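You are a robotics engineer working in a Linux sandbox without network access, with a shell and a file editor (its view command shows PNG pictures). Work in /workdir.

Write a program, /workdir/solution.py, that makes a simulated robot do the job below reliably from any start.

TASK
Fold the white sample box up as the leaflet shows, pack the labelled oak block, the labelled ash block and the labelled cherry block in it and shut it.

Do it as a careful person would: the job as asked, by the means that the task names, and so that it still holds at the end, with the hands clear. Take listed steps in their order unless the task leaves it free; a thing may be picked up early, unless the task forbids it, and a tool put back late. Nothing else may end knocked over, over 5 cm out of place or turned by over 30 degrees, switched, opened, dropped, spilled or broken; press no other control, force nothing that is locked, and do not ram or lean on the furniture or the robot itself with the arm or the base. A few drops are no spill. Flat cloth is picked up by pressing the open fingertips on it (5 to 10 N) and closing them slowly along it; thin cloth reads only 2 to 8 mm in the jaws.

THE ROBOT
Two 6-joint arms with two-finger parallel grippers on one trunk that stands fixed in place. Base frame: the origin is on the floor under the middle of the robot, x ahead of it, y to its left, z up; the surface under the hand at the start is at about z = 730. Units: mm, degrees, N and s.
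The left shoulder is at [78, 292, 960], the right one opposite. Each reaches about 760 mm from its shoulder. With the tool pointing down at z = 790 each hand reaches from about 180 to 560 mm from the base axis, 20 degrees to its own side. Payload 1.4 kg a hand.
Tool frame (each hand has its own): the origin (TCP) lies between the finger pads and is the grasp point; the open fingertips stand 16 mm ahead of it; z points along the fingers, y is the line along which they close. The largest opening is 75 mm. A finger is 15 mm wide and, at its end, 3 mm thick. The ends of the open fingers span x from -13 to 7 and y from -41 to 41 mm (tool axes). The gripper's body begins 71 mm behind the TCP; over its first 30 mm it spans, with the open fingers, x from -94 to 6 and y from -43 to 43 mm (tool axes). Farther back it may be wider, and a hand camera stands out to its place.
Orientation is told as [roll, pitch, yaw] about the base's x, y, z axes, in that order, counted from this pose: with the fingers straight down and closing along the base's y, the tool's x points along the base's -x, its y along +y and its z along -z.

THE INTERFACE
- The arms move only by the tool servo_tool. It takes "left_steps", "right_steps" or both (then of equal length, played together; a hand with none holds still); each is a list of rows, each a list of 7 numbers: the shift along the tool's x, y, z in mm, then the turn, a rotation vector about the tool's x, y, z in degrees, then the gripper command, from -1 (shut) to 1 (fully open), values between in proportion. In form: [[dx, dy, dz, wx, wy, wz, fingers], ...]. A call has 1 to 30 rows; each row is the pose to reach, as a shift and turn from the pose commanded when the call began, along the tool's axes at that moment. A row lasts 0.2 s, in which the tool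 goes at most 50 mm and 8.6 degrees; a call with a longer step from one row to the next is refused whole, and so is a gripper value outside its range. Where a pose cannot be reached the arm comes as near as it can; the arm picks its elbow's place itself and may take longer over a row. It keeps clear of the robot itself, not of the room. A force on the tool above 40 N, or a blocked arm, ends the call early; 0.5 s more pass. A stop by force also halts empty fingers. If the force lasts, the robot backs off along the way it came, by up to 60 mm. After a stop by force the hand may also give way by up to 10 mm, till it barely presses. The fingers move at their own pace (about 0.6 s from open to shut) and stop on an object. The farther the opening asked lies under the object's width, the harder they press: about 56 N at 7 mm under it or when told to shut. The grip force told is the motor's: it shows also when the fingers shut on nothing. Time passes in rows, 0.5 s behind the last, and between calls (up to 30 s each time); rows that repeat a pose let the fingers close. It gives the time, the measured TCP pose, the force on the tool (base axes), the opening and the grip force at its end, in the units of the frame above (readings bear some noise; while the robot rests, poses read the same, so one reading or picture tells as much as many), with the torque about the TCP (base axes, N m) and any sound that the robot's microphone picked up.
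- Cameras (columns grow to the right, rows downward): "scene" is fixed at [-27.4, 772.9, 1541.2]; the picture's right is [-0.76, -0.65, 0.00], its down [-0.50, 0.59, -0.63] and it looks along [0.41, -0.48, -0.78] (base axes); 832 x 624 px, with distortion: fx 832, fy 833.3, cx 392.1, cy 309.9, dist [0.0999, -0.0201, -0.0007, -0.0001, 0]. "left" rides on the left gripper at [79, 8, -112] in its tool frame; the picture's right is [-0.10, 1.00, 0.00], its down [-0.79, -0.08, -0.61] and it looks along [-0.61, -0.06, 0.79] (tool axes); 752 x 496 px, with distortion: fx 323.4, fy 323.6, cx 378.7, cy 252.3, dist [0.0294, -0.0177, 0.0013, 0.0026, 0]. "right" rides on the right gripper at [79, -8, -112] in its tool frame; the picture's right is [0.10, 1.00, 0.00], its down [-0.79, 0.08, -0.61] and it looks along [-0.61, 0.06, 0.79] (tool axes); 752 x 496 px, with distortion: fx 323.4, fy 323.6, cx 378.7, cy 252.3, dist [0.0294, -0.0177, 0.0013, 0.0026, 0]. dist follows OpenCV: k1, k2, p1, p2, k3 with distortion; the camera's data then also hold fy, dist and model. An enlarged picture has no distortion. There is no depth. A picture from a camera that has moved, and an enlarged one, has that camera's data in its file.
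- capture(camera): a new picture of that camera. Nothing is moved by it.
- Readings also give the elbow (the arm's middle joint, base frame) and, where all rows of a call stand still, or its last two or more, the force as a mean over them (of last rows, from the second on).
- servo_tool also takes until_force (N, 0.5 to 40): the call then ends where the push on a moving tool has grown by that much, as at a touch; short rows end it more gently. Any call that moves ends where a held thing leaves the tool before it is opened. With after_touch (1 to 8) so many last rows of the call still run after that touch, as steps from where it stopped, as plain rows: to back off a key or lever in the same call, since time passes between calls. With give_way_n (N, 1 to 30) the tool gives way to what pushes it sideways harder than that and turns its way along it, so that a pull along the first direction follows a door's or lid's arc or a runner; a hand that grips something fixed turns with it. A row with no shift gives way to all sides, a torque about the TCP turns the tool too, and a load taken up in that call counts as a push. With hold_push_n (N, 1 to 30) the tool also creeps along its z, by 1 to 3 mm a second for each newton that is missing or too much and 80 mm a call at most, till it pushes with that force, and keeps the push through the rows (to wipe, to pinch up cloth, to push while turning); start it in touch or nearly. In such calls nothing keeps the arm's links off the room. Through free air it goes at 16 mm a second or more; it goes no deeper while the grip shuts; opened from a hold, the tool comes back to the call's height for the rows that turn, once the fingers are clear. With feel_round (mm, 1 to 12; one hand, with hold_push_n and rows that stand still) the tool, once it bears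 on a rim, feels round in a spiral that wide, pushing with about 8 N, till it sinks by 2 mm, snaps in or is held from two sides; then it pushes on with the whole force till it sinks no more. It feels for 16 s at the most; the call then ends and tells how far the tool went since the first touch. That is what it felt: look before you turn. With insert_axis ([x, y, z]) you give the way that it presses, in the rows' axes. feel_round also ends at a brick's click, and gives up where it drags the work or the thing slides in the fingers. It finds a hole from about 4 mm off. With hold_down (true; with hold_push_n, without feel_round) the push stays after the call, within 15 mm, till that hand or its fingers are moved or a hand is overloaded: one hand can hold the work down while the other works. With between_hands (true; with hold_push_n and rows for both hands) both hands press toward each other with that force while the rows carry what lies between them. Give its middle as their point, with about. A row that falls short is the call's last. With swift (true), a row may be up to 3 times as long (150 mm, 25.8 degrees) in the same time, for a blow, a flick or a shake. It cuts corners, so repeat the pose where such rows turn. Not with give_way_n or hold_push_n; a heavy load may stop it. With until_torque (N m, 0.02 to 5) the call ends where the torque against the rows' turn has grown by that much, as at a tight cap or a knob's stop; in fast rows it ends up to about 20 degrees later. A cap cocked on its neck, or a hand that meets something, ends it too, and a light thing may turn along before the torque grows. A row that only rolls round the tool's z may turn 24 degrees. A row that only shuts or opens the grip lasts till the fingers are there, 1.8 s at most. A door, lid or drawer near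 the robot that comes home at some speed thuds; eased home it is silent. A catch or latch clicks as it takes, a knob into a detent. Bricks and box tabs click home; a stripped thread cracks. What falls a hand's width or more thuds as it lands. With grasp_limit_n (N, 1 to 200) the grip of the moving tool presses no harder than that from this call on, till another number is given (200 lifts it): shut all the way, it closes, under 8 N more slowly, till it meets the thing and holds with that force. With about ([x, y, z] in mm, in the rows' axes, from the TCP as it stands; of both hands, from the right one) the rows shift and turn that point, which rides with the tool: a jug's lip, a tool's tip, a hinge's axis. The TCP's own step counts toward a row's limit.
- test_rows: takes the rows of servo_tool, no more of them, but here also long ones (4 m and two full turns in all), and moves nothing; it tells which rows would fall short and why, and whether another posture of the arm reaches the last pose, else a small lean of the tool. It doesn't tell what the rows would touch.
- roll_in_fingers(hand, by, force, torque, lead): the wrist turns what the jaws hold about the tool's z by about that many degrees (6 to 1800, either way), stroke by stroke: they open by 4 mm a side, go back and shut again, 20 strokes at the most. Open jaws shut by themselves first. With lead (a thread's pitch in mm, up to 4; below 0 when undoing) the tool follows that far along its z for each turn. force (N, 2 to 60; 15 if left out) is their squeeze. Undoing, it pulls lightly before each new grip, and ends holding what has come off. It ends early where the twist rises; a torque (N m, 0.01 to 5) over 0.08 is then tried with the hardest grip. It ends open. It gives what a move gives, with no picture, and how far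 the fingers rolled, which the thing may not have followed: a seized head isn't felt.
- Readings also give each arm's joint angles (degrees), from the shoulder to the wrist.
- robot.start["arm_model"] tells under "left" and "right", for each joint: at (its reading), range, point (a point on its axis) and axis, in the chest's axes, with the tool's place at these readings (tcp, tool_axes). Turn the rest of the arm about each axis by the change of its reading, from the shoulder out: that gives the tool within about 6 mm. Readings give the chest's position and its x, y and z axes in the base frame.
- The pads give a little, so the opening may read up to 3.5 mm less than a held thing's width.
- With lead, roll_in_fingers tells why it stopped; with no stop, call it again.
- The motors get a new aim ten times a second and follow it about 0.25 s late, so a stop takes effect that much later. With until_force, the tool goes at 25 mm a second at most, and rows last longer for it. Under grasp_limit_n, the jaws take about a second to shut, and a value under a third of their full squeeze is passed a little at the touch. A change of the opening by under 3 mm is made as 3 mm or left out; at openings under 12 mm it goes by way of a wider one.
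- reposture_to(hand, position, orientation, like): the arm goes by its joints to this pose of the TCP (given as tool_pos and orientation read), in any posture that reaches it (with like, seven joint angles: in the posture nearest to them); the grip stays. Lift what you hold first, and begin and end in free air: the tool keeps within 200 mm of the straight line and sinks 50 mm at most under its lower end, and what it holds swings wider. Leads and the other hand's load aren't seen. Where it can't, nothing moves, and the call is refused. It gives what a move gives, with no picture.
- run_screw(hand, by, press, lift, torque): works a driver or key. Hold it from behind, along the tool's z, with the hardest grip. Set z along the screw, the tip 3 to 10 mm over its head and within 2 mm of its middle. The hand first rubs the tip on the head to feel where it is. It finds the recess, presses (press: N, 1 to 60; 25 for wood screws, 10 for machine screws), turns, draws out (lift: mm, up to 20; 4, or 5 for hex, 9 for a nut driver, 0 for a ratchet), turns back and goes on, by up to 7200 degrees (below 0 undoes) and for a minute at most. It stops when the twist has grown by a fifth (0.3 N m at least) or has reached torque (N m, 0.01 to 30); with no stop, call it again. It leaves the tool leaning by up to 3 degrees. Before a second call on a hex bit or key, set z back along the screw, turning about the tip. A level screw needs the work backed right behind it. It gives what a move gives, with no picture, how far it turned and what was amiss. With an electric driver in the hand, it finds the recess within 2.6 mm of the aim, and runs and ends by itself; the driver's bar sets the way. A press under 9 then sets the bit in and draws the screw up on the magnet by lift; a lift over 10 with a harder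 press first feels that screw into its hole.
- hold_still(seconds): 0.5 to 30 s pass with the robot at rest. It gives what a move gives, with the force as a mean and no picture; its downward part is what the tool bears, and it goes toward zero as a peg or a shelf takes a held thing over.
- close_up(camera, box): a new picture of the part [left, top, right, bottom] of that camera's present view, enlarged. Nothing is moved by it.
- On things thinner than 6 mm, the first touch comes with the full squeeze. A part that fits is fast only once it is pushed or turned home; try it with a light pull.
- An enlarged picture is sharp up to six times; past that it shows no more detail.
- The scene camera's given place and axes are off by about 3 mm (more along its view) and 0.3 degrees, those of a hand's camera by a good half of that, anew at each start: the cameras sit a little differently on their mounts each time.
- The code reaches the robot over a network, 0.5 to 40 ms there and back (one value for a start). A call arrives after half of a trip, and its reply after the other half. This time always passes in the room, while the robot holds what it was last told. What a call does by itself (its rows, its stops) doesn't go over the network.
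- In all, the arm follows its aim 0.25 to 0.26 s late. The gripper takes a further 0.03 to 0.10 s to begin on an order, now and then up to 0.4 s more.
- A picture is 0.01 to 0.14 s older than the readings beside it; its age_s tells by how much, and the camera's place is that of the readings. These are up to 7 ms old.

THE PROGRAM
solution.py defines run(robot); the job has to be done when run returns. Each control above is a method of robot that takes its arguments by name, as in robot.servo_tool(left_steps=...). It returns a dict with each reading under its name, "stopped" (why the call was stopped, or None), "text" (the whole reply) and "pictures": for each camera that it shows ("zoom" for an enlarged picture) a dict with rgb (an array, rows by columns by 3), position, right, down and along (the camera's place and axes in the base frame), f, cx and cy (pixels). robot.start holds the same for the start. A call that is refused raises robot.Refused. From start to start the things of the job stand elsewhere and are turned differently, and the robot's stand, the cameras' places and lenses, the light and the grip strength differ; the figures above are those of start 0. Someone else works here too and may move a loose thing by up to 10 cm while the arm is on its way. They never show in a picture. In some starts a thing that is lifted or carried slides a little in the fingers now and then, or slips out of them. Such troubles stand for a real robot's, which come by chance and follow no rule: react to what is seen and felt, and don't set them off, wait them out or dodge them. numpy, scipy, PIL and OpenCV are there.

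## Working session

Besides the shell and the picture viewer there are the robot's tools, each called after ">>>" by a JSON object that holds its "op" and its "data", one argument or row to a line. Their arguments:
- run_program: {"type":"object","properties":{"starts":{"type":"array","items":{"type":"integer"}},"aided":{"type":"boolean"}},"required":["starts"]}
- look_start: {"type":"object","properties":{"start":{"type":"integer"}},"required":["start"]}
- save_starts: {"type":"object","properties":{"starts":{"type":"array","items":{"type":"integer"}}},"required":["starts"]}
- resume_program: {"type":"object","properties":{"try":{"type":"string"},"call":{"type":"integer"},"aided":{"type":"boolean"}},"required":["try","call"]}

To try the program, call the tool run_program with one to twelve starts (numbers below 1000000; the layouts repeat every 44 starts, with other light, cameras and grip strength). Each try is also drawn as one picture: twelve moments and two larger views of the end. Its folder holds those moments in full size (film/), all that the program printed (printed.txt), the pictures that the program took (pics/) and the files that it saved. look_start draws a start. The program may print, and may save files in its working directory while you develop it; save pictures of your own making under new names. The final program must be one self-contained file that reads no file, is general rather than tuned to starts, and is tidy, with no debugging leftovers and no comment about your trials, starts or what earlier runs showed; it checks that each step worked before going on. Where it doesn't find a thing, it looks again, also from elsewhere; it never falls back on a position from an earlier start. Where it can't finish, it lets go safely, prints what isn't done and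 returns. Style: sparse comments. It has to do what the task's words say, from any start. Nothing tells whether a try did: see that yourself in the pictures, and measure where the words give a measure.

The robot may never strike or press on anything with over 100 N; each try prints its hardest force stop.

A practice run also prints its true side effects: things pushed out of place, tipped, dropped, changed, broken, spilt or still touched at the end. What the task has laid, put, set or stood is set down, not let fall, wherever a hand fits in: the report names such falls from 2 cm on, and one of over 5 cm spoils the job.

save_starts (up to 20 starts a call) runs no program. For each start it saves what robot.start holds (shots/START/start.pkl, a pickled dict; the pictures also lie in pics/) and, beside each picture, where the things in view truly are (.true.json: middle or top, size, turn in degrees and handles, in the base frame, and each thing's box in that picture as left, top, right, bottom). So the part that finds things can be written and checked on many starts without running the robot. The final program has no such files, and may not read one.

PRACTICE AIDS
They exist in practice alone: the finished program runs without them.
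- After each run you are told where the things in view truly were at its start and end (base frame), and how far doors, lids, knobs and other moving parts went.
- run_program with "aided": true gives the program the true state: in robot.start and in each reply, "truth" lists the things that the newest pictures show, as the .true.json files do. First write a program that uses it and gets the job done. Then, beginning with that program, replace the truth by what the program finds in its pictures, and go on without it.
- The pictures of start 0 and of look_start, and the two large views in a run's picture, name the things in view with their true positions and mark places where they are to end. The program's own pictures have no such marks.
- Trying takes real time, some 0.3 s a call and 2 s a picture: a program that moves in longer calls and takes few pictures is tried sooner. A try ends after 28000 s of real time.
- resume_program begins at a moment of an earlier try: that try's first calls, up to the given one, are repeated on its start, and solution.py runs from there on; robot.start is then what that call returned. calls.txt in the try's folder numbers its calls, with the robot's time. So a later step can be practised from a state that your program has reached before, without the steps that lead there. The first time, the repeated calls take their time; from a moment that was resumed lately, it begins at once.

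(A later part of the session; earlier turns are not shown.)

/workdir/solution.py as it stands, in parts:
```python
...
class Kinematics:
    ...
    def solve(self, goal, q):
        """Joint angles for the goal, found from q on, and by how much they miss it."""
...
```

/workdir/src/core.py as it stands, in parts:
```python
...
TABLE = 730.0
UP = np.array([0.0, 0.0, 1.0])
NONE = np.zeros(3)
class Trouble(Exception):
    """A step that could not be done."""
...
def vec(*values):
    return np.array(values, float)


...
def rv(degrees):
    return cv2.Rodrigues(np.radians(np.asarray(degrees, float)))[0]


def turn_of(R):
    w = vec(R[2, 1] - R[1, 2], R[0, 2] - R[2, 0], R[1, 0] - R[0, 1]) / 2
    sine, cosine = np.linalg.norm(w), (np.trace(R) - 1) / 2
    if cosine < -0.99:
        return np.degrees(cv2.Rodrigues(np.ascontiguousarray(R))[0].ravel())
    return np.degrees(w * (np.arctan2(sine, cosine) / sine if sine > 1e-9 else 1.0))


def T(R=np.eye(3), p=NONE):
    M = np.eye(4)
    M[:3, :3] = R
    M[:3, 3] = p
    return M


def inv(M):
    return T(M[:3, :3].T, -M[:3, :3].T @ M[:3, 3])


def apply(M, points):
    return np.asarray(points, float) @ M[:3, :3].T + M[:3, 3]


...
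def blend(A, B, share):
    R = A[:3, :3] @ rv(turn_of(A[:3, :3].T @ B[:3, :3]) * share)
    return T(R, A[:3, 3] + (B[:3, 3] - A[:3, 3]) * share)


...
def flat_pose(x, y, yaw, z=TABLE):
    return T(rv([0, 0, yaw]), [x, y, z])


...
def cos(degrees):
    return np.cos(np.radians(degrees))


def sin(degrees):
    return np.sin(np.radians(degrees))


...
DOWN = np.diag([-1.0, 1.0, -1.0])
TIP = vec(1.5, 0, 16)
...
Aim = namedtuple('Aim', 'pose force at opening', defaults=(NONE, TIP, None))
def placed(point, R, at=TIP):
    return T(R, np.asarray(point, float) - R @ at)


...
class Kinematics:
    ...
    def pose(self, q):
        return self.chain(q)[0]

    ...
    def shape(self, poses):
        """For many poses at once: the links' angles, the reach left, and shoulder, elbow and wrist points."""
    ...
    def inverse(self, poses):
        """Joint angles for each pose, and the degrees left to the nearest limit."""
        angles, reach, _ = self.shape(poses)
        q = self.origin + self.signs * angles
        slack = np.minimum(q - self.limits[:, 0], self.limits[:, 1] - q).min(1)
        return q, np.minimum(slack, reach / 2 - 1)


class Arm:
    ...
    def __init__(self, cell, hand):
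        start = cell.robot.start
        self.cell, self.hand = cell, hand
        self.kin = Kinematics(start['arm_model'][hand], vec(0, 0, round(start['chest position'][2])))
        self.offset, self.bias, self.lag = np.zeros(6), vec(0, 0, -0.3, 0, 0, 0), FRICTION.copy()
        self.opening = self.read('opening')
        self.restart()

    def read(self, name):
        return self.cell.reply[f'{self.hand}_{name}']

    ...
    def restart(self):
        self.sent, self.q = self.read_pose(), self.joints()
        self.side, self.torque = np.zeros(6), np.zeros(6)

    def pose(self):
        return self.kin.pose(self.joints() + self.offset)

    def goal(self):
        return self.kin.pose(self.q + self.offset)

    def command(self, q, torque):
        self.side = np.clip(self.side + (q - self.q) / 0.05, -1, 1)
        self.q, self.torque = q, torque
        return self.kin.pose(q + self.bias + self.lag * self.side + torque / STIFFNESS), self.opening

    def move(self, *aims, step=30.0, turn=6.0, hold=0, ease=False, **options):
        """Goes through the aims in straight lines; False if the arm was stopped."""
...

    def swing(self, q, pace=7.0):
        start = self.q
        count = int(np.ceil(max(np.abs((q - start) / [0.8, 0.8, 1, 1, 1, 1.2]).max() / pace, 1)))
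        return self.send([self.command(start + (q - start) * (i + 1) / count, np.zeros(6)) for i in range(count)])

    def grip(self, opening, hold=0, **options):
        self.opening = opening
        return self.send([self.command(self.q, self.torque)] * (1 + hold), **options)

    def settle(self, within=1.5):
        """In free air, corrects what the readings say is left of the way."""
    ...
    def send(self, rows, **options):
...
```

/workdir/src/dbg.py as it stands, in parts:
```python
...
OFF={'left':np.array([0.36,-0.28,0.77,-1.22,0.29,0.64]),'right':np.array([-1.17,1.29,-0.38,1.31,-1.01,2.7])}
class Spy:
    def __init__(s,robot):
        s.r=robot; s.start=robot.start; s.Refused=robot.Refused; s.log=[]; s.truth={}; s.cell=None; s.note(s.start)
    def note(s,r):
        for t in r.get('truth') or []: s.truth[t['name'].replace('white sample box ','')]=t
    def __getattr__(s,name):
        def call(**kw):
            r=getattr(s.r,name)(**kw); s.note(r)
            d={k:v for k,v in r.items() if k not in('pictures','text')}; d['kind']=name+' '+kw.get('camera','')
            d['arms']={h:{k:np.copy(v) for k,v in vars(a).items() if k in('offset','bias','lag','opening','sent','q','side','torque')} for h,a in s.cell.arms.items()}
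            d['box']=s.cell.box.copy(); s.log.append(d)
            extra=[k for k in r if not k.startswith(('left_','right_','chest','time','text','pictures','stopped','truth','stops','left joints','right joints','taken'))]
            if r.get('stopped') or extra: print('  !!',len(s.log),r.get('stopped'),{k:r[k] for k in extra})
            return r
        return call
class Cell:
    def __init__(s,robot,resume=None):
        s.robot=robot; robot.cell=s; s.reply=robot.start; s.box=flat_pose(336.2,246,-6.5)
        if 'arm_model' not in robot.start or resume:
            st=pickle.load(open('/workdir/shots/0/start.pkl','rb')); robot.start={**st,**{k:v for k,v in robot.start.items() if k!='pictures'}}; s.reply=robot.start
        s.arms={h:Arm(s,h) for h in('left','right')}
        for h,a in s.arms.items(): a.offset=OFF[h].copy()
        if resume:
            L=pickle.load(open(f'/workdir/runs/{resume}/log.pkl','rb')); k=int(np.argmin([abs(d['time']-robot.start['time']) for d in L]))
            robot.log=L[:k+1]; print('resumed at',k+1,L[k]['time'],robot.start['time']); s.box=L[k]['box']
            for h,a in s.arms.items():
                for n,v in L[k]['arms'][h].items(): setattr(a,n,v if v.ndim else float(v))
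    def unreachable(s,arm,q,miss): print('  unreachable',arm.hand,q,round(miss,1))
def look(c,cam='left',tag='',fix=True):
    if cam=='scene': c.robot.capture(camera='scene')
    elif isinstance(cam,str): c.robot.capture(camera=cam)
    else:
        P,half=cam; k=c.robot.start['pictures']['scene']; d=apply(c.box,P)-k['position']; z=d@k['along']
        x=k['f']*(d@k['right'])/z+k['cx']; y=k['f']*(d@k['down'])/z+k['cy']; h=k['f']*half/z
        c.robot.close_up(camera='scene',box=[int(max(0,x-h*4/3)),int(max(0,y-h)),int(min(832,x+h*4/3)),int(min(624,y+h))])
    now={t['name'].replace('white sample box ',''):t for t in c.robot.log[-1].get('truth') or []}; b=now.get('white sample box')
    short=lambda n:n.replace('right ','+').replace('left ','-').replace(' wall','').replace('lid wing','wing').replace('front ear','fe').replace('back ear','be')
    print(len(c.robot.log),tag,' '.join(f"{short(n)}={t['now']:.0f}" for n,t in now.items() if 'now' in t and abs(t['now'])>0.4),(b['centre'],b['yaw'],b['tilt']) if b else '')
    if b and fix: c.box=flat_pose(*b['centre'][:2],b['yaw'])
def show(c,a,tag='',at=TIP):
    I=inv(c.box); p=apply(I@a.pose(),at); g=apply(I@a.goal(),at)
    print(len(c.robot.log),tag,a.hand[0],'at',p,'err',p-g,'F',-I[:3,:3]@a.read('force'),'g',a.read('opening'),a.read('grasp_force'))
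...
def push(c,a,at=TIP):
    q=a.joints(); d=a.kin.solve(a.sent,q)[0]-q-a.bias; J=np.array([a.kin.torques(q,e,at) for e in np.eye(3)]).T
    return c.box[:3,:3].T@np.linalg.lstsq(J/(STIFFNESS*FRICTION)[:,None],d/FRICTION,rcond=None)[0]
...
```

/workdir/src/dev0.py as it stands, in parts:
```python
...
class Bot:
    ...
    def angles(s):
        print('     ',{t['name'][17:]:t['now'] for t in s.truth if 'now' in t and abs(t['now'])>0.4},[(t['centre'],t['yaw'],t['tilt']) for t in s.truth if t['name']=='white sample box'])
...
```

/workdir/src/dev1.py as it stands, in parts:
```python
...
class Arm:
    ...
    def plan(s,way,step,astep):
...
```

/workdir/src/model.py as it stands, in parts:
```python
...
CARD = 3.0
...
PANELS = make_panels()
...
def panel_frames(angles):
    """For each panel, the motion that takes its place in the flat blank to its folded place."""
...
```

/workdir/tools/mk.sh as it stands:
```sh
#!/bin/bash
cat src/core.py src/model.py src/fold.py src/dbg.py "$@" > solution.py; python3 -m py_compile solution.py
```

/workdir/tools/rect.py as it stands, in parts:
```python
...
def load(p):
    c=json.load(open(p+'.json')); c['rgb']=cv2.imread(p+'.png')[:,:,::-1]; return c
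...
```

```bash
cd /workdir && cat > src/plan.py <<'EOF'

# ---------------------------------------------------------------- keeping clear

# Balls in tool axes (x, y, z, radius); a finger's y counts outward from its pad.
FINGER = np.array([(1.5, 1, 10, 6), (-3, 3, -3, 9), (-3, 4, -20, 11), (-22, 4, -14, 9), (-5, 9, -42, 14),
                   (-42, 7, -36, 13), (-30, 12, -56, 15), (-66, 10, -52, 13), (-86, 8, -58, 10), (-44, 12, -74, 15)])
HOUSING = np.array([(x, y, -75, 22) for x in (-10, -44, -78) for y in (-24, 24)]
                   + [(-44, 0, z, 33) for z in (-110, -145, -180)]
                   + [(5, 0, -122, 15), (32, 0, -122, 14), (58, 0, -122, 14), (87, 0, -121, 23)])
RADII = np.r_[FINGER[:, 3], FINGER[:, 3], HOUSING[:, 3], 38, 36, 40, 34, 34, 34, 36, 45, 40, 40]
TIPS = [0, 1, len(FINGER), len(FINGER) + 1]
PLATFORM = vec(-300, -430, 800), vec(165, 430, 860)


def balls(arm, poses, opening):
    """Centres of the balls that cover the arm, for each pose."""
    finger = FINGER[:, :3] + vec(0, opening / 2, 0)
    own = np.r_[finger, finger * vec(1, -1, 1), HOUSING[:, :3]]
    shoulder, elbow, knuckle, wrist, across = arm.kin.shape(poses)[2]
    links = ([wrist + 40 * across, (wrist + knuckle) / 2 + 30 * across]
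             + [knuckle + (elbow - knuckle) * k for k in np.linspace(0, 1, 6)]
             + [elbow + (shoulder - elbow) * k for k in (0.25, 0.5)])
    return np.concatenate([own @ poses[:, :3, :3].transpose(0, 2, 1) + poses[:, None, :3, 3], np.stack(links, 1)], 1)


def outside(points, low, high):
    d = np.maximum(low - points, points - high)
    return np.linalg.norm(np.maximum(d, 0), axis=-1) + np.minimum(d.max(-1), 0)


def apart(centres, points, radii=0.0):
    """For each set of balls, its distance from the points."""
    d = (centres ** 2).sum(-1)[..., None] + (points ** 2).sum(-1) - 2 * centres @ points.T
    return (np.sqrt(np.maximum(d, 0)) - RADII[:, None] - radii).min((1, 2))


def room(cell, arm, poses, opening):
    """For each pose, how far the arm is from its limits and from the fixed things."""
    centres = balls(arm, poses, opening)
    margins = [2 * arm.kin.inverse(poses)[1], (outside(centres, *PLATFORM) - RADII).min(1),
               np.delete(centres[..., 2] - RADII - TABLE, TIPS, 1).min(1) * 3]
    for frame, low, high in cell.obstacles.values():
        margins.append((outside(apply(inv(frame), centres), low, high) - RADII).min(1))
    return np.min(margins, 0)


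def backed(pose, distance):
    return pose @ T(p=-UP * distance)


def raised(pose, height):
    return T(p=UP * max(0.0, TABLE + height - apply(pose, TIP)[2])) @ pose


def way_room(cell, arm, stops):
    """The least room on a way that goes by the joints from stop to stop."""
    poses = []
    for a, b in zip(stops, stops[1:]):
        count = int(np.abs(b - a).max() / 4) + 1
        poses += [arm.kin.pose(a + (b - a) * (i + 1) / count + arm.offset) for i in range(count)]
    poses, other = np.array(poses), cell.other(arm)
    centres = balls(arm, poses, arm.opening)
    return min(room(cell, arm, poses, arm.opening).min(), apart(centres, cell.card()).min(),
               apart(centres, balls(other, other.pose()[None], other.opening)[0], RADII).min())


def travel(cell, arm, pose):
    """Through the air to the pose, by the shortest way that is clear."""
    def joints(M):
        (q,), (slack,) = arm.kin.inverse(M[None])
        return q - arm.offset if slack > -1 else None
    here, end = arm.goal(), joints(pose)
    if end is None:
        raise Trouble('a pose is out of reach')
    ways = [[arm.q, end]]
    for height in (90, 140, 200):
        for a, b in ((raised(here, height), raised(pose, height)),
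                     (backed(here, height - 50), backed(pose, height - 50))):
            stops = [q for q in (joints(a), joints(b)) if q is not None]
            ways += [[arm.q, *stops, end]]
    ways += [[way[0], way[1], arm.rest, way[-2], way[-1]] for way in ways[1:]]
    enough = min(22.0, way_room(cell, arm, [end, end]) - 2, way_room(cell, arm, [arm.q, arm.q]) - 2)
    margins = []
    for way in ways:
        margins.append(way_room(cell, arm, way))
        if margins[-1] >= enough:
            break
    if max(margins) < min(enough - 5, 0):
        raise Trouble('there is no clear way for the %s arm' % arm.hand)
    if not arm.swing(*ways[int(np.argmax(margins))][1:]):
        raise Trouble('the %s arm met something on its way' % arm.hand)
EOF
python3 - <<'EOF'
s=open('/workdir/src/core.py').read()
a=s.index('    def swing('); b=s.index('    def grip(')
s=s[:a]+'''    def swing(self, *stops, pace=7.0):
        rows = []
        for q in stops:
            start = self.q
            count = int(np.ceil(max(np.abs((q - start) / [0.8, 0.8, 1, 1, 1, 1.2]).max() / pace, 1)))
            rows += [self.command(start + (q - start) * (i + 1) / count, np.zeros(6)) for i in range(count)]
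        return self.send(rows)

'''+s[b:]
s=s.replace('''        self.opening = self.read('opening')
        self.restart()
''','''        self.opening = self.read('opening')
        self.rest = vec(0, -5, 95, 70, 90, 0)
        self.restart()
''')
open('/workdir/src/core.py','w').write(s)
s=open('/workdir/src/model.py').read()
s+='''

def face_samples(spacing=12.0):
    samples = {}
    for name, panel in PANELS.items():
        outline = np.array(panel[3], np.float32)
        low, high = outline.min(0), outline.max(0)
        u, v = (np.linspace(a, b, int((b - a) / spacing) + 2) for a, b in zip(low, high))
        samples[name] = np.array([(x, y, CARD / 2) for x in u for y in v
                                  if cv2.pointPolygonTest(outline, (float(x), float(y)), True) > -2])
    return samples


FACE_POINTS = face_samples()


def card_points(angles, names=PANELS, above=8.0):
    """Points of the panels that stand up from the table, in box axes."""
    frames = panel_frames(angles)
    points = np.concatenate([apply(frames[name], FACE_POINTS[name]) for name in names])
    return np.r_[points[points[:, 2] > above], [(0, 0, -500)]]
'''
open('/workdir/src/model.py','w').write(s)
EOF
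cat > /tmp/t.py <<'EOF'
for f in('core','model','plan'): exec(open(f'/workdir/src/{f}.py').read())
import pickle
np.set_printoptions(suppress=True,precision=1,linewidth=150)
s=pickle.load(open(f'/workdir/shots/0/start.pkl','rb'))
for h in('left','right'):
    k=Kinematics(s['arm_model'][h],vec(0,0,960))
    for q in ([0,-5,95,70,90,0],[-25,-5,95,70,90,0],[-40,0,105,60,90,0]): print(h,k.pose(vec(*q))[:3,2:].T.ravel())
EOF
python3 /tmp/t.py
```

```text
left [   0.3   -0.    -0.9  342.9  300.  1042.2]
left [   0.3    0.1   -0.9  316.4  419.6 1042.2]
left [  0.2   0.2  -1.  283.6 487.6 975.1]
right [   0.3   -0.    -0.9  342.8 -300.  1042.2]
right [   0.3   -0.1   -0.9  316.4 -419.5 1042.2]
right [   0.2   -0.2   -1.   283.6 -487.6  975.1]
```

```bash
cd /workdir && sed -i 's/self.rest = vec(0, -5, 95, 70, 90, 0)/self.rest = vec(-15, -5, 95, 70, 90, 0)/' src/core.py && cat > src/fold.py <<'EOF'

# ---------------------------------------------------------------- holding the box

def leaning(heading, lean):
    """Fingers level with each other, pointing down and by `lean` toward the heading."""
    return rv([0, 0, heading]) @ rv([0, -lean, 0]) @ DOWN


def sole(lean):
    return vec(1.5 + 5.5 * np.clip(lean / 5, -1, 1), 0, 16)


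def pressing(aim, force):
    """The aim with a push (base axes); the links' give swallows a share of it along the tool."""
    return aim._replace(force=force + 0.25 * np.linalg.norm(force) * abs(aim.pose[2, 2]) * aim.pose[:3, 2]
                        * abs(force[2]) / max(np.linalg.norm(force), 1e-6))


def choose_hold(cell, arm, spots, opening, others, radii, card):
    """The best way to stand on one of the spots, clear of the other arm's balls and of the card."""
    options = [(spot, heading, lean) for spot in spots for heading in range(-180, 180, 15)
               for lean in (-15, 0, 15, 25, 35, 42)]
    poses = np.array([cell.box @ placed((*spot, CARD), leaning(heading, lean), sole(lean))
                      for spot, heading, lean in options])
    margin = room(cell, arm, poses, opening)
    good = np.flatnonzero(margin > 0)
    if not len(good):
        return -99.0, None
    centres = balls(arm, poses[good], opening)
    margin = np.min([margin[good], apart(centres, others, radii), 2 * apart(centres, card)], 0)
    score = np.minimum(margin, 30) + 0.05 * margin - 0.1 * np.abs([options[i][2] for i in good])
    best = good[np.argmax(score)]
    return score.max(), Aim(poses[best], NONE, sole(options[best][2]), opening)


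def hover(cell, arm, aim, height=30.0):
    arm.opening = aim.opening
    travel(cell, arm, T(p=UP * height) @ aim.pose)


def stand(arm, aim, press):
    arm.move(aim._replace(pose=T(p=UP * 8) @ aim.pose), step=15, ease=True)
    arm.settle()
    arm.move(aim, *(pressing(aim, -UP * n) for n in (2, 4, press)), step=3)


def step_off(arm, aim, height=30.0):
    arm.move(pressing(aim, -UP * 3), aim._replace(pose=T(p=UP * 4) @ aim.pose))
    arm.move(aim._replace(pose=T(p=UP * height) @ aim.pose), step=15)


# ---------------------------------------------------------------- folding

class Hook:
    """One pad takes a flat flap by its edge, lifts it and presses it over."""
    OPENING = 45.0

    def __init__(self, cell, arm, crease, out, length, flip, lean):
        self.cell, self.arm, self.length = cell, arm, length
        self.crease, self.out = vec(*crease, 0), vec(*out, 0)
        self.R = leaning(np.degrees(np.arctan2(out[1], out[0])) + 90 * flip, lean)
        self.at = sole(lean) + vec(0, np.sign(self.out @ self.R[:, 1]) * self.OPENING / 2, 0)

    def aim(self, reach, height, tilt, push=0.0, lift=0.0):
        R = rv(np.cross(UP, self.out) * tilt) @ self.R
        pose = placed(self.crease + self.out * reach + UP * height, R, self.at)
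        return Aim(self.cell.box @ pose, self.cell.box[:3, :3] @ (UP * lift - self.out * push), self.at, self.OPENING)

    def behind(self, angle, radius, tilt, force=0.0):
        return self.aim(radius * cos(angle) + 1.5 * sin(angle), 1.5 + radius * sin(angle) - 1.5 * cos(angle), tilt,
                        force * sin(angle), force * cos(angle))

    def outline(self):
        return [self.aim(self.length + 9, 0, 12), self.aim(self.length + 9, 40, 12), self.behind(90, 30, 12),
                self.behind(150, 32, 12)]


def choose_pair(cell, works, spots, opening, card):
    """The best of the ways of working, with a hold for the other hand."""
    rated = []
    for work in works:
        aims = work.outline()
        poses = np.array([aim.pose for aim in aims])
        margin = room(cell, work.arm, poses, aims[0].opening).min()
        rated.append((margin, work, balls(work.arm, poses, aims[0].opening)))
    best = (-99.0, None, None)
    for margin, work, centres in sorted(rated, key=lambda item: -item[0])[:12]:
        margin = min(margin, 30) + 0.05 * margin - getattr(work, 'cost', 0)
        if margin > best[0]:
            score, hold = choose_hold(cell, cell.other(work.arm), spots, opening, centres.reshape(-1, 3),
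                                      np.tile(RADII, len(centres)), card)
            if min(score, margin) > best[0]:
                best = (min(score, margin), work, hold)
    return best
EOF
python3 - <<'EOF'
s=open('/workdir/src/dbg.py').read()
s=s.replace("s.box=flat_pose(336.2,246,-6.5)","s.box=flat_pose(336.2,246,-6.5); s.angles={}; s.obstacles={'leaflet':(flat_pose(565,280,-5)@T(rv([0,35,0])),vec(0,-200,0),vec(200,200,330))}")
s=s.replace("    def unreachable(s,arm,q,miss)","""    def other(s,a): return s.arms['left' if a.hand=='right' else 'right']
    def card(s): return apply(s.box,card_points(s.angles))
    def unreachable(s,arm,q,miss)""")
s=s.replace("    if b and fix: c.box","    c.angles.update({short(n) if 0 else NAMES[n]:t['now'] for n,t in now.items() if n in NAMES})\n    if b and fix: c.box")
s=s.replace("class Spy:","""NAMES={'front wall':'front','wall top':'top','inner wall':'inner','back wall':'back','lid':'lid','lid flap':'tuck'}
for w,t in(('left','-'),('right','+')): NAMES.update({w+' side':'side'+t,w+' front ear':'front ear'+t,w+' back ear':'back ear'+t,w+' lid wing':'wing'+t})
class Spy:""")
s=s.replace("d['box']=s.cell.box.copy();","d['box']=s.cell.box.copy(); d['angles']=dict(s.cell.angles);")
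s=s.replace("s.box=L[k]['box']","s.box=L[k]['box']; s.angles=dict(L[k]['angles'])")
s=s.replace("d=a.kin.solve(a.sent,q)[0]-q-a.bias","d=a.kin.inverse(a.sent[None])[0][0]-q-a.bias")
open('/workdir/src/dbg.py','w').write(s)
EOF
sed -i 's#src/model.py src/fold.py#src/model.py src/plan.py src/fold.py#' tools/mk.sh
cat > tools/fake.py <<'EOF'
# dry run of solution.py with an ideal robot (no contact): python3 tools/fake.py [start]
import sys,pickle,numpy as np,time
G={}; exec(open('/workdir/solution.py').read(),G)
st=pickle.load(open(f'/workdir/shots/{sys.argv[1] if len(sys.argv)>1 else 0}/start.pkl','rb'))
class R:
    Refused=RuntimeError
    def __init__(s):
        s.start=st; s.r={k:v for k,v in st.items() if k not in('pictures','arm_model')}; s.n=0
        s.kin={h:G['Kinematics'](st['arm_model'][h],np.array([0,0,960.])) for h in('left','right')}
        s.M={h:s.kin[h].pose(np.array(st[h+'_joint angles'])[G['JOINTS']]) for h in s.kin}
    def servo_tool(s,**kw):
        s.n+=1
        for h in s.kin:
            rows=kw.get(h+'_steps')
            if rows:
                r=rows[-1]; s.M[h]=s.M[h]@G['T'](G['rv'](r[3:6]),r[:3]); q=s.kin[h].inverse(s.M[h][None])[0][0]
                s.r[h+'_joint angles']=list(np.insert(q,2,0)); s.r[h+'_opening']=(r[6]+1)*37.5; n=len(rows)
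        s.r['time']+=0.5+0.2*n
        return dict(s.r)
    def __getattr__(s,n): return lambda **kw: {**s.r,'pictures':{}}
import os; os.chdir('/tmp'); t=time.time(); r=R(); G['RESUME']=None; G['run'](r); print('calls',r.n,'time',round(r.r['time']),'cpu',round(time.time()-t,1))
EOF
cat > exp/e9.py <<'EOF'
def side(c,s,push=7,tilt=12,over=150):
    name='side'+('+' if s>0 else '-')
    works=[]
    for a in c.arms.values():
        for v in (-55,-25,0,25,55):
            for flip in (1,-1):
                for lean in (0,12):
                    works.append(Hook(c,a,(96.5*s,v),(s,0),47,flip,lean)); works[-1].cost=lean/2+abs(v)/20
    card=apply(c.box,np.concatenate([card_points({**c.angles,name:x}) for x in (60,100,150)]))
    sc,h,hold=choose_pair(c,works,[(u,v) for u in (-15,0,15) for v in (-60,-30,0,30,60)],50,card)
    a=h.arm; b=c.other(a)
    print('score',round(sc),a.hand,h.crease,h.R[:,2],apply(inv(c.box)@hold.pose,hold.at),(inv(c.box)@hold.pose)[:3,2])
    hover(c,b,hold); stand(b,hold,18); show(c,b,'hold',hold.at)
    L=47; g=h.aim(L+9,0,tilt); hover(c,a,g); stand(a,g,4); show(c,a,'down',h.at)
    a.move(h.aim(L+9,0,tilt,0,-2),h.aim(L,0,tilt,1,-2),h.aim(L,0,tilt,push,-2),step=4,hold=1); show(c,a,'edge',h.at); look(c,a.hand,fix=False)
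    def arc(t,F): return h.aim(L*cos(t)+1.5*sin(t),1.5+L*sin(t)-1.5*cos(t),tilt,F*cos(t)+1.5*sin(t),1.5*cos(t)-F*sin(t))
    for ts in ((1,3,6,9),(12,15,18,21),(25,30,35,40)):
        a.move(*[arc(t,push) for t in ts]); show(c,a,'arc%d'%ts[-1],h.at); look(c,a.hand,fix=False)
    a.move(h.aim(25,30,tilt,3),h.behind(90,30,tilt,3),step=6); show(c,a,'90',h.at); look(c,a.hand,fix=False)
    a.move(*[h.behind(t,32,tilt,3) for t in np.linspace(100,over,6)]); show(c,a,'over',h.at); look(c,a.hand,fix=False)
    a.move(*[h.behind(t,32,tilt) for t in np.linspace(over,70,6)],h.aim(28,32,tilt)); a.move(h.aim(28,75,tilt)); look(c,a.hand,fix=False)
    show(c,b,'hold',hold.at); step_off(b,hold); look(c,'scene')
def main(c):
    side(c,1)
EOF
tools/mk.sh exp/e9.py && python3 tools/fake.py
```

```text
score 28 left [96.5 25.   0. ] [ 0.  0. -1.] [-15. -60.   3.] [ 0.   0.6 -0.8]
5 hold r at [ -64.9 -172.5  -99.3] err [ -49.9 -112.5 -102.3] F [-0.2 -0.2 -0.8] g 50.0 0.0
10 down l at [138.6  30.2 -25.1] err [-13.9   5.2 -25.1] F [ 0.6  0.1 -0.7] g 45.0 0.1
11 edge l at [79.6 25.4 -3.5] err [-64.    0.4  -3.5] F [ 0.6  0.1 -0.7] g 45.0 0.1
12   
13 arc9 l at [81.7 23.8 13.4] err [-61.4  -1.2   6.1] F [ 0.6  0.1 -0.7] g 45.0 0.1
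14   
15 arc21 l at [74.3 24.4 17.9] err [-66.6  -0.6   0.9] F [ 0.6  0.1 -0.7] g 45.0 0.1
16   
17 arc40 l at [71.6 26.3 25.7] err [-61.9   1.3  -4.8] F [ 0.6  0.1 -0.7] g 45.0 0.1
18   
19 90 l at [71.6 25.6 32.5] err [-26.4   0.6   1. ] F [ 0.6  0.1 -0.7] g 45.0 0.1
20   
21 over l at [52.7 28.  12.9] err [-16.9   3.   -5.9] F [ 0.6  0.1 -0.7] g 45.0 0.1
22   
25   
25 hold r at [ -64.9 -172.5  -99.3] err [ -49.9 -112.5 -102.3] F [-0.2 -0.2 -0.8] g 50.0 0.0
28   
calls 20 time 39 cpu 1.2
```

>>> {"op": "run_program", "data": {
  "starts": [0],
  "aided": true
}}

```text
start 0: the program crashed; ended at 4 s after 1 calls; force stops 0; side effects: none; picture: runs/019_start0/film.png
truly, at the start (base frame, mm): white sample box middle [336.0, 246.0, 731.0], turned -7.0 degrees; labelled oak block middle [517.0, -143.0, 751.0], turned 71.0 degrees; white sample box inside top [336.0, 248.0, 733.0], turned -7.0 degrees; labelled ash block middle [441.0, -117.0, 751.0], turned 71.0 degrees; labelled cherry block middle [366.0, -90.0, 751.0], turned 71.0 degrees; order board middle [441.0, -117.0, 736.0], turned 71.0 degrees; white sample box inner wall middle [317.0, 82.0, 731.0], turned to 0.0 degrees (shut 90.0, open 0.0); white sample box front wall middle [324.0, 136.0, 731.0], turned to -0.0 degrees (shut 90.0, open 0.0); white sample box wall top middle [320.0, 109.0, 731.0], turned to -0.0 degrees (shut 90.0, open 0.0); white sample box left front ear middle [204.0, 148.0, 731.0], turned to -0.0 degrees (shut 90.0, open 0.0); white sample box left side middle [216.0, 260.0, 731.0], turned to 0.0 degrees (shut 90.0, open 0.0); white sample box right front ear middle [443.0, 121.0, 731.0], turned to -0.0 degrees (shut 90.0, open 0.0); white sample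 box right side middle [456.0, 232.0, 731.0], turned to 0.0 degrees (shut 90.0, open 0.0); white sample box back wall middle [349.0, 356.0, 731.0], turned to -0.0 degrees (shut 90.0, open 0.0); white sample box left back ear middle [229.0, 369.0, 731.0], turned to 0.0 degrees (shut 90.0, open 0.0); white sample box right back ear middle [469.0, 342.0, 731.0], turned to 0.0 degrees (shut 90.0, open 0.0)
truly, at the end (base frame, mm): white sample box middle [336.0, 246.0, 731.0], turned -7.0 degrees; labelled oak block middle [517.0, -143.0, 751.0], turned 71.0 degrees; white sample box inside top [336.0, 248.0, 733.0], turned -7.0 degrees; labelled ash block middle [441.0, -117.0, 751.0], turned 71.0 degrees; labelled cherry block middle [366.0, -90.0, 751.0], turned 71.0 degrees; white sample box inner wall middle [317.0, 82.0, 731.0], turned to 0.0 degrees (shut 90.0, open 0.0); white sample box wall top middle [320.0, 109.0, 731.0], turned to -0.0 degrees (shut 90.0, open 0.0); white sample box front wall middle [324.0, 136.0, 731.0], turned to -0.0 degrees (shut 90.0, open 0.0); white sample box right front ear middle [443.0, 121.0, 731.0], turned to -0.0 degrees (shut 90.0, open 0.0); white sample box left front ear middle [204.0, 148.0, 731.0], turned to -0.0 degrees (shut 90.0, open 0.0); order board middle [441.0, -117.0, 736.0], turned 71.0 degrees; white sample box right side middle [456.0, 232.0, 731.0], turned to 0.0 degrees (shut 90.0, open 0.0); white sample box left side middle [216.0, 260.0, 731.0], turned to 0.0 degrees (shut 90.0, open 0.0); white sample box back wall middle [349.0, 356.0, 731.0], turned to -0.0 degrees (shut 90.0, open 0.0); white sample box left back ear middle [229.0, 369.0, 731.0], turned to 0.0 degrees (shut 90.0, open 0.0); white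 sample box right back ear middle [469.0, 342.0, 731.0], turned to 0.0 degrees (shut 90.0, open 0.0)
truly, parts that move: white sample box inner wall turns from 90 (shut) to 0 (open) degrees: 0 at the start, 0 to 0 on the way, 0 at the end; white sample box front wall turns from 90 (shut) to 0 (open) degrees: -0 at the start, -0 to -0 on the way, -0 at the end; white sample box wall top turns from 90 (shut) to 0 (open) degrees: -0 at the start, -0 to -0 on the way, -0 at the end; white sample box left front ear turns from 90 (shut) to 0 (open) degrees: -0 at the start, -0 to -0 on the way, -0 at the end; white sample box left side turns from 90 (shut) to 0 (open) degrees: 0 at the start, 0 to 0 on the way, 0 at the end; white sample box right front ear turns from 90 (shut) to 0 (open) degrees: -0 at the start, -0 to -0 on the way, -0 at the end; white sample box right side turns from 90 (shut) to 0 (open) degrees: 0 at the start, 0 to 0 on the way, 0 at the end; white sample box back wall turns from 90 (shut) to 0 (open) degrees: -0 at the start, -0 to -0 on the way, -0 at the end
score 28 left [96.5 25.   0. ] [ 0.  0. -1.] [-15. -60.   3.] [ 0.   0.6 -0.8]
  !! 1 None {'right hand out of reach, approached as far as the arm can': 'row 10 (row 10: the arm would meet the other arm; short by 19.0 mm and 6.0 degrees)'}
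Traceback (most recent call last):
  File "solution.py", line 623, in run
    try: main(Cell(spy,RESUME))
         ~~~~^^^^^^^^^^^^^^^^^^
  File "solution.py", line 648, in main
    side(c,1)
    ~~~~^^^^^
  File "solution.py", line 637, in side
    hover(c,b,hold); stand(b,hold,18); show(c,b,'hold',hold.at)
    ~~~~~^^^^^^^^^^
  File "solution.py", line 504, in hover
    travel(cell, arm, T(p=UP * height) @ aim.pose)
    ~~~~~~^^^^^^^^^^^^^^^^^^^^^^^^^^^^^^^^^^^^^^^^
  File "solution.py", line 466, in travel
    raise Trouble('the %s arm met something on its way' % arm.hand)
<run_path>.Trouble: the right arm met something on its way
```

```bash
cd /workdir && cat > exp/e10.py <<'EOF'
def main(c):
    rng=np.random.default_rng(1); out=[]
    for a in c.arms.values(): a.offset*=0
    L,R=c.arms['left'],c.arms['right']
    def probe(a,goal):
        A=a.sent; P=[blend(A,goal,s) for s in np.linspace(0.3,1,30)]
        if a.kin.inverse(np.array(P))[1].min()<3: return False
        rows=[[float(x) for x in (*(inv(A)@M)[:3,3],*turn_of((inv(A)@M)[:3,:3]),a.opening/37.5-1)] for M in P]
        r=c.robot.r.test_rows(**{a.hand+'_steps':rows}); b=c.other(a)
        out.append(dict(hand=a.hand,P=np.array(P),op=a.opening,other=b.pose(),oop=b.opening,text=r['text'])); return True
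    def rnd(x,y,z): return T(rv([0,0,rng.uniform(-180,180)])@rv([0,rng.uniform(0,45),0])@rv([0,0,rng.uniform(-180,180)])@DOWN,[x,y,z])
    R.swing(R.rest)
    for op in (75,10):
        L.grip(op); L.move(T(DOWN,[380,200,850])); n=0
        while n<50: n+=probe(L,rnd(rng.uniform(150,230),rng.uniform(0,480),rng.uniform(745,800)))
    for op,yaw,lean in ((75,0,0),(10,-90,0),(45,60,10),(45,-30,30)):
        L.grip(op); R.grip(op); L.move(T(leaning(yaw,lean),[400,90,790])); n=0
        while n<40: n+=probe(R,rnd(400+rng.uniform(-110,110),90+rng.uniform(-110,30),790+rng.uniform(-20,30)))
    pickle.dump(out,open('probe.pkl','wb'))
    for o in out[::40]: print(o['text'][:300])
EOF
tools/mk.sh exp/e10.py
```

```text
(no output)
```

>>> {"op": "run_program", "data": {
  "starts": [0]
}}

```text
start 0: the program ran to its end; ended at 34 s after 277 calls; force stops 0; side effects: none; picture: runs/020_start0/film.png
truly, at the start (base frame, mm): white sample box middle [336.0, 246.0, 731.0], turned -7.0 degrees; labelled oak block middle [517.0, -143.0, 751.0], turned 71.0 degrees; white sample box inside top [336.0, 248.0, 733.0], turned -7.0 degrees; labelled ash block middle [441.0, -117.0, 751.0], turned 71.0 degrees; labelled cherry block middle [366.0, -90.0, 751.0], turned 71.0 degrees; order board middle [441.0, -117.0, 736.0], turned 71.0 degrees; white sample box inner wall middle [317.0, 82.0, 731.0], turned to 0.0 degrees (shut 90.0, open 0.0); white sample box front wall middle [324.0, 136.0, 731.0], turned to -0.0 degrees (shut 90.0, open 0.0); white sample box wall top middle [320.0, 109.0, 731.0], turned to -0.0 degrees (shut 90.0, open 0.0); white sample box left front ear middle [204.0, 148.0, 731.0], turned to -0.0 degrees (shut 90.0,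 open 0.0); white sample box left side middle [216.0, 260.0, 731.0], turned to 0.0 degrees (shut 90.0, open 0.0); white sample box right front ear middle [443.0, 121.0, 731.0], turned to -0.0 degrees (shut 90.0, open 0.0); white sample box right side middle [456.0, 232.0, 731.0], turned to 0.0 degrees (shut 90.0, open 0.0); white sample box back wall middle [349.0, 356.0, 731.0], turned to -0.0 degrees (shut 90.0, open 0.0); white sample box left back ear middle [229.0, 369.0, 731.0], turned to 0.0 degrees (shut 90.0, open 0.0); white sample box right back ear middle [469.0, 342.0, 731.0], turned to 0.0 degrees (shut 90.0, open 0.0)
truly, at the end (base frame, mm): white sample box middle [336.0, 246.0, 731.0], turned -7.0 degrees; labelled oak block middle [517.0, -143.0, 751.0], turned 71.0 degrees; white sample box inside top [336.0, 248.0, 733.0], turned -7.0 degrees; labelled ash block middle [441.0, -117.0, 751.0], turned 71.0 degrees; labelled cherry block middle [366.0, -90.0, 751.0], turned 71.0 degrees; white sample box right front ear middle [443.0, 121.0, 731.0], turned to -0.0 degrees (shut 90.0, open 0.0); white sample box wall top middle [320.0, 109.0, 731.0], turned to -0.0 degrees (shut 90.0, open 0.0); white sample box inner wall middle [317.0, 82.0, 731.0], turned to 0.0 degrees (shut 90.0, open 0.0); white sample box front wall middle [324.0, 136.0, 731.0], turned to -0.0 degrees (shut 90.0, open 0.0); white sample box right side middle [456.0, 232.0, 731.0], turned to 0.0 degrees (shut 90.0, open 0.0); white sample box left front ear middle [204.0, 148.0, 731.0], turned to -0.0 degrees (shut 90.0, open 0.0); order board middle [441.0, -117.0, 736.0], turned 71.0 degrees; white sample box left side middle [216.0, 260.0, 731.0], turned to 0.0 degrees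 (shut 90.0, open 0.0); white sample box right back ear middle [469.0, 342.0, 731.0], turned to 0.0 degrees (shut 90.0, open 0.0); white sample box back wall middle [349.0, 356.0, 731.0], turned to -0.0 degrees (shut 90.0, open 0.0); box leaflet middle [661.0, 278.0, 863.0], turned -94.0 degrees
truly, parts that move: white sample box inner wall turns from 90 (shut) to 0 (open) degrees: 0 at the start, 0 to 0 on the way, 0 at the end; white sample box front wall turns from 90 (shut) to 0 (open) degrees: -0 at the start, -0 to -0 on the way, -0 at the end; white sample box wall top turns from 90 (shut) to 0 (open) degrees: -0 at the start, -0 to -0 on the way, -0 at the end; white sample box left front ear turns from 90 (shut) to 0 (open) degrees: -0 at the start, -0 to -0 on the way, -0 at the end; white sample box left side turns from 90 (shut) to 0 (open) degrees: 0 at the start, 0 to 0 on the way, 0 at the end; white sample box right front ear turns from 90 (shut) to 0 (open) degrees: -0 at the start, -0 to -0 on the way, -0 at the end; white sample box right side turns from 90 (shut) to 0 (open) degrees: 0 at the start, 0 to 0 on the way, 0 at the end; white sample box back wall turns from 90 (shut) to 0 (open) degrees: -0 at the start, -0 to -0 on the way, -0 at the end
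left hand would fall short: row 20, 21, 22, 23, 24, 25, 26, 27, 28, 29, 30 (row 20: the arm would meet the robot's body; short by 9.0 mm and 3.0 degrees; no clear posture reaches the last pose from here; it does with the tool turned by [-21.0, -21.0, -3.0] degrees about the base axes)
left hand would fall short: row 21, 22, 23, 24, 25, 26, 27, 28, 29, 30 (row 21: the arm would meet the robot's body; short by 6.0 mm and 3.0 degrees; no clear posture reaches the last pose from here)
left hand would fall short: row 26, 27, 28, 29, 30 (row 26: the arm would meet the robot's body; short by 7.0 mm and 3.0 degrees; no clear posture reaches the last pose from here; it does with the tool turned by [-9.0, 23.0, 16.0] degrees about the base axes)
right hand would fall short: row 27, 28, 29, 30 (row 27: the arm would meet the other arm; short by 10.0 mm and 1.0 degrees; no clear posture reaches the last pose from here; it does with the tool turned by [-9.0, -11.0, -3.0] degrees about the base axes)
right hand would fall short: row 26, 27, 28, 29, 30 (row 26: the arm would meet the other arm; short by 10.0 mm and 1.0 degrees; no clear posture reaches the last pose from here; it does with the tool turned by [14.0, 6.0, 3.0] degrees about the base axes)
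right hand would fall short: row 23, 24, 25, 26, 27, 28, 29, 30 (row 23: the arm would meet the other arm; short by 13.0 mm and 5.0 degrees; no clear posture reaches the last pose from here; it does with the tool turned by [6.0, -13.0, 4.0] degrees about the base axes)
every row is in reach
```

```bash
cd /workdir && cat > tools/probe.py <<'EOF'
for f in('core','model','plan'): exec(open(f'/workdir/src/{f}.py').read())
import pickle,re,collections
np.set_printoptions(suppress=True,precision=1,linewidth=170)
s=pickle.load(open(f'/workdir/shots/0/start.pkl','rb'))
class A: pass
arms={}
for h in('left','right'): arms[h]=A(); arms[h].kin=Kinematics(s['arm_model'][h],vec(0,0,960))
D=pickle.load(open('runs/020_start0/probe.pkl','rb'))
res=collections.defaultdict(list); free=collections.defaultdict(list)
for o in D:
    m=re.search(r'\(row (\d+): ([^;]*)',o['text']); a=arms[o['hand']]; b=arms['left' if o['hand']=='right' else 'right']
    C=balls(a,o['P'],o['op']); k=int(m[1])-1 if m else 30
    if o['hand']=='left': d=outside(C,*PLATFORM)-RADII; key=lambda i:int(d[i].argmin()); dm=d.min(1)
    else:
        B=balls(b,o['other'][None],o['oop'])[0]; d=np.linalg.norm(C[:,:,None]-B,axis=-1)-RADII[:,None]-RADII; dm=d.min((1,2)); key=lambda i:tuple(int(x) for x in np.unravel_index(d[i].argmin(),d[i].shape))
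    if m and k>0: res[o['hand'],m[2],o['op']].append((round((dm[k]+dm[k-1])/2),key(k)))
for k,v in res.items(): print(k,len(v),str(sorted(v)).replace(' ',''))
EOF
python3 tools/probe.py
```

```text
('left', "the arm would meet the robot's body", 75) 44 [(-18,32),(-13,32),(-10,32),(-9,32),(-8,32),(-6,9),(-6,16),(-6,17),(-5,14),(-5,16),(-5,32),(-5,32),(-4,2),(-3,6),(-3,10),(-3,14),(-2,2),(-2,4),(-2,6),(-2,14),(-2,16),(-2,19),(-2,32),(-1,4),(-1,14),(-1,14),(-1,32),(0,4),(0,4),(0,14),(0,19),(1,4),(1,4),(1,14),(1,18),(2,1),(2,14),(2,14),(2,14),(3,18),(4,32),(5,4),(6,18),(6,18)]
('left', "the arm would meet the robot's body", 10) 32 [(-17,25),(-15,32),(-13,20),(-12,32),(-12,32),(-11,23),(-10,20),(-10,21),(-10,32),(-10,32),(-10,32),(-9,20),(-9,20),(-9,21),(-9,25),(-9,32),(-8,16),(-8,23),(-8,24),(-8,32),(-7,20),(-6,17),(-6,21),(-6,21),(-5,24),(-4,17),(-4,32),(-3,4),(-2,18),(-2,20),(-2,21),(-1,14)]
('right', 'the arm would meet the other arm', 75) 27 [(-25,(25,32)),(-23,(25,30)),(-21,(6,20)),(-16,(2,16)),(-13,(33,32)),(-8,(8,32)),(-1,(1,20)),(0,(7,29)),(1,(33,32)),(2,(5,14)),(2,(8,33)),(2,(32,20)),(4,(8,27)),(4,(8,31)),(6,(8,20)),(10,(7,19)),(13,(4,18)),(13,(24,33)),(15,(17,20)),(17,(8,30)),(17,(8,32)),(23,(18,33)),(26,(33,35)),(28,(18,19)),(29,(33,34)),(33,(33,35)),(35,(33,35))]
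('right', 'the arm would meet the other arm', 10) 32 [(-30,(32,33)),(-29,(32,33)),(-17,(32,28)),(-13,(17,24)),(-5,(25,24)),(-5,(25,33)),(-5,(25,33)),(-4,(25,33)),(2,(24,33)),(3,(17,24)),(4,(5,24)),(4,(25,33)),(5,(8,33)),(7,(25,33)),(8,(23,33)),(9,(25,33)),(9,(33,34)),(15,(4,25)),(15,(23,33)),(15,(25,27)),(17,(33,34)),(19,(24,33)),(20,(25,33)),(21,(33,35)),(23,(33,34)),(23,(33,35)),(26,(33,35)),(28,(18,24)),(30,(24,33)),(31,(25,33)),(34,(33,35)),(35,(33,36))]
('right', 'the arm would meet the other arm', 45) 53 [(-32,(26,32)),(-31,(26,32)),(-29,(4,24)),(-26,(4,32)),(-26,(6,32)),(-26,(16,32)),(-26,(25,32)),(-25,(16,32)),(-24,(9,32)),(-24,(20,32)),(-24,(32,26)),(-23,(5,32)),(-23,(16,32)),(-23,(23,31)),(-23,(24,31)),(-22,(16,32)),(-22,(26,32)),(-21,(32,33)),(-20,(20,32)),(-20,(21,32)),(-20,(22,32)),(-20,(24,24)),(-18,(24,24)),(-15,(20,32)),(-15,(25,24)),(-14,(25,33)),(-12,(30,32)),(-11,(18,27)),(-10,(22,32)),(-8,(5,32)),(-8,(18,24)),(-8,(24,33)),(-5,(4,32)),(-4,(20,32)),(0,(1,20)),(1,(25,24)),(4,(8,19)),(4,(18,27)),(4,(24,24)),(4,(25,32)),(5,(5,24)),(5,(17,24)),(6,(5,24)),(7,(33,34)),(9,(18,24)),(12,(6,24)),(12,(33,34)),(13,(4,19)),(13,(18,19)),(21,(18,20)),(23,(33,33)),(27,(8,24)),(33,(33,33))]
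('right', "the arm would meet the robot's body", 45) 1 [(24,(8,26))]
```

```bash
cd /workdir && cat > tools/probe2.py <<'EOF'
exec(open('tools/probe.py').read().split('res=coll')[0])
from scipy.optimize import minimize
def parts(a,P,op):
    sh,el,kn,wr,ac=a.kin.shape(P)[2]; link=(wr-kn)/74; lat=np.cross(ac,link); return P,np.full(len(P),op),el,kn,wr,ac,link,lat
S=[[],[]]; lab=[]
for o in D:
    if o['hand']=='left': continue
    m=re.search(r'\(row (\d+): ([^;]*)',o['text'])
    if m and 'other' not in m[2]: continue
    k=int(m[1])-1 if m else 30
    idx=[(i,1) for i in (k-1,k-3,k-7) if i>=0]+([(k,-1)] if m else [])
    for i,l in idx: S[0].append(parts(arms['right'],o['P'][i:i+1],o['op'])); S[1].append(parts(arms['left'],o['other'][None],o['oop'])); lab.append(l)
S=[[np.concatenate(x) for x in zip(*s)] for s in S]; lab=np.array(lab)
t0=np.array([(0,0,0,10),(-25,8,-35,22),(-70,10,-55,22),(-20,20,-75,25),(-70,20,-75,25),(-44,0,-110,35),(-44,0,-150,35),(60,0,-120,10)],float)
w0=np.array([(40,0,0,40),(0,0,0,35),(-30,0,0,30),(30,-37,0,36),(0,-74,0,40)],float)
def cen(s,x):
    P,op,el,kn,wr,ac,link,lat=s; t=x[:32].reshape(8,4); w=x[32:52].reshape(5,4); out=[]; r=[]
    for j,b in enumerate(t):
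        for sg in (1,-1):
            p=np.c_[0*op+b[0],sg*(b[1]+(op/2 if j<3 else 0)),0*op+b[2]]; out.append(np.einsum('nij,nj->ni',P[:,:3,:3],p)+P[:,:3,3]); r.append(b[3])
    for b in w: out.append(wr+b[0]*ac+b[1]*link+b[2]*lat); r.append(b[3])
    for k in (.2,.4,.6): out.append(kn+(el-kn)*k); r.append(x[52])
    return np.stack(out,1),np.array(r)
def dist(x,soft=0):
    A,r=cen(S[0],x); B,_=cen(S[1],x); d=(np.linalg.norm(A[:,:,None]-B[:,None],axis=-1)-r[:,None]-r).reshape(len(A),-1); m=d.min(1)
    return m-soft*np.log(np.exp(-(d-m[:,None])/soft).sum(1)) if soft else m
x0=np.r_[t0.ravel(),w0.ravel(),34]
def loss(x): d=dist(x,1.5); return (np.logaddexp(0,-lab*d/2)**2*np.where(lab<0,2,1)).sum()+0.004*((x-x0)**2).sum()
x=minimize(loss,x0,method='L-BFGS-B',options=dict(maxiter=70)).x
print(x[:32].reshape(8,4),x[32:52].reshape(5,4),x[52]); d=dist(x); print(np.percentile(d[lab<0],[0,10,50,90,100]),np.percentile(d[lab>0],[0,5,10,50]))
EOF
time python3 tools/probe2.py
```

```text
Traceback (most recent call last):
  File "/workdir/tools/probe2.py", line 29, in <module>
    x=minimize(loss,x0,method='L-BFGS-B',options=dict(maxiter=70)).x
      ~~~~~~~~^^^^^^^^^^^^^^^^^^^^^^^^^^^^^^^^^^^^^^^^^^^^^^^^^^^^
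  File "/workdir/tools/probe2.py", line 28, in loss
    def loss(x): d=dist(x,1.5); return (np.logaddexp(0,-lab*d/2)**2*np.where(lab<0,2,1)).sum()+0.004*((x-x0)**2).sum()
                   ~~~~^^^^^^^
  File "/workdir/tools/probe2.py", line 25, in dist
    A,r=cen(S[0],x); B,_=cen(S[1],x); d=(np.linalg.norm(A[:,:,None]-B[:,None],axis=-1)-r[:,None]-r).reshape(len(A),-1); m=d.min(1)
        ~~~^^^^^^^^
  File "/workdir/tools/probe2.py", line 20, in cen
    p=np.c_[0*op+b[0],sg*(b[1]+(op/2 if j<3 else 0)),0*op+b[2]]; out.append(np.einsum('nij,nj->ni',P[:,:3,:3],p)+P[:,:3,3]); r.append(b[3])
      ~~~~~^^^^^^^^^^^^^^^^^^^^^^^^^^^^^^^^^^^^^^^^^^^^^^^^^^^^
ValueError: all the input array dimensions except for the concatenation axis must match exactly, but along dimension 0, the array at index 0 has size 589 and the array at index 1 has size 1

real	0m0.962s
user	0m0.906s
sys	0m0.107s
```

```bash
cd /workdir && sed -i 's#(op/2 if j<3 else 0))#op/2*(j<3))#' tools/probe2.py && time python3 tools/probe2.py
```

```text
[[  -1.     1.9   -1.     5.2]
 [ -25.     4.5  -27.4    2.8]
 [ -96.2   20.6  -70.2    7.8]
 [ -17.6    5.6  -81.3    5.7]
 [ -76.5   47.1  -80.4    7.6]
 [ -46.     0.  -118.7   14.2]
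 [ -43.     0.  -163.2   34.1]
 [  87.7    0.  -131.7    6.7]] [[ 77.2   3.5   4.2  27. ]
 [-20.8 -20.2  -8.2  32. ]
 [-28.    1.1  -3.2  24.9]
 [ 71.3 -22.6   1.5  30.7]
 [ 12.7 -76.9 -15.4  30. ]] 42.469517605726935
[-15.4 -10.5  -5.3   0.2   3. ] [-6.7  0.5  2.9 24.1]
real	1m18.493s
user	1m7.624s
sys	0m15.622s
```

```bash
cd /workdir && python3 - <<'EOF'
s=open('src/plan.py').read()
s=s.replace("(-86, 8, -58, 10), (-44, 12, -74, 15)])","(-89, 14, -64, 15), (-44, 12, -74, 15)])")
s=s.replace("(87, 0, -121, 23)])","(87, 0, -123, 19)])").replace("(5, 0, -122, 15), (32, 0, -122, 14), (58, 0, -122, 14)","(5, 0, -122, 13), (32, 0, -122, 12), (58, 0, -122, 12)")
s=s.replace("38, 36, 40, 34, 34, 34, 36, 45, 40, 40]","34, 36, 36, 44, 42, 42, 42, 42, 46, 42, 42]")
s=s.replace("[wrist + 40 * across, (wrist + knuckle) / 2 + 30 * across]","[wrist + 74 * across, (2 * wrist + knuckle) / 3 + 66 * across, (2 * wrist + knuckle) / 3 - 10 * across]")
s=s.replace("(-44, 0, z, 33) for z in (-110, -145, -180)","(-44, 0, z, 33) for z in (-112, -145, -175)")
open('src/plan.py','w').write(s)
EOF
python3 tools/probe.py | tail -4 | sed 's/.*\(.\{230\}\)$/\1/'; tools/mk.sh exp/e9.py && python3 tools/fake.py | head -1
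```

```text
3,32)),(-7,(8,31)),(-7,(33,32)),(-7,(33,34)),(-4,(8,33)),(-3,(8,27)),(-3,(34,36)),(-2,(33,37)),(-1,(8,27)),(-1,(8,28)),(-1,(33,35)),(-1,(33,36)),(1,(18,27)),(1,(33,36)),(2,(33,35)),(6,(33,36)),(7,(33,34)),(7,(33,36)),(11,(34,36))]
3,36)),(-3,(25,33)),(-3,(25,33)),(-3,(33,34)),(-3,(33,36)),(-2,(18,34)),(-1,(33,34)),(-1,(33,37)),(1,(33,34)),(1,(33,36)),(1,(33,37)),(1,(33,37)),(2,(33,36)),(4,(5,24)),(4,(33,36)),(5,(25,33)),(6,(33,36)),(7,(33,36)),(10,(33,36))]
9,(33,36)),(-8,(30,32)),(-8,(32,27)),(-8,(33,33)),(-8,(33,34)),(-8,(33,34)),(-8,(33,34)),(-6,(33,28)),(-6,(33,33)),(-6,(33,34)),(-6,(33,34)),(-6,(33,34)),(-5,(5,32)),(-5,(33,34)),(-4,(33,33)),(-2,(33,34)),(-1,(33,33)),(2,(33,34))]
('right', "the arm would meet the robot's body", 45) 1 [(2,(33,36))]
score 28 left [96.5 25.   0. ] [ 0.  0. -1.] [-15. -60.   3.] [ 0.   0.6 -0.8]Traceback (most recent call last):
  File "/workdir/tools/fake.py", line 21, in <module>
    import os; os.chdir('/tmp'); t=time.time(); r=R(); G['RESUME']=None; G['run'](r); print('calls',r.n,'time',round(r.r['time']),'cpu',round(time.time()-t,1))
                                                                         ~~~~~~~~^^^
  File "<string>", line 623, in run
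  File "<string>", line 648, in main
  File "<string>", line 637, in side
  File "<string>", line 504, in hover
  File "<string>", line 464, in travel
Trouble: there is no clear way for the right arm
```

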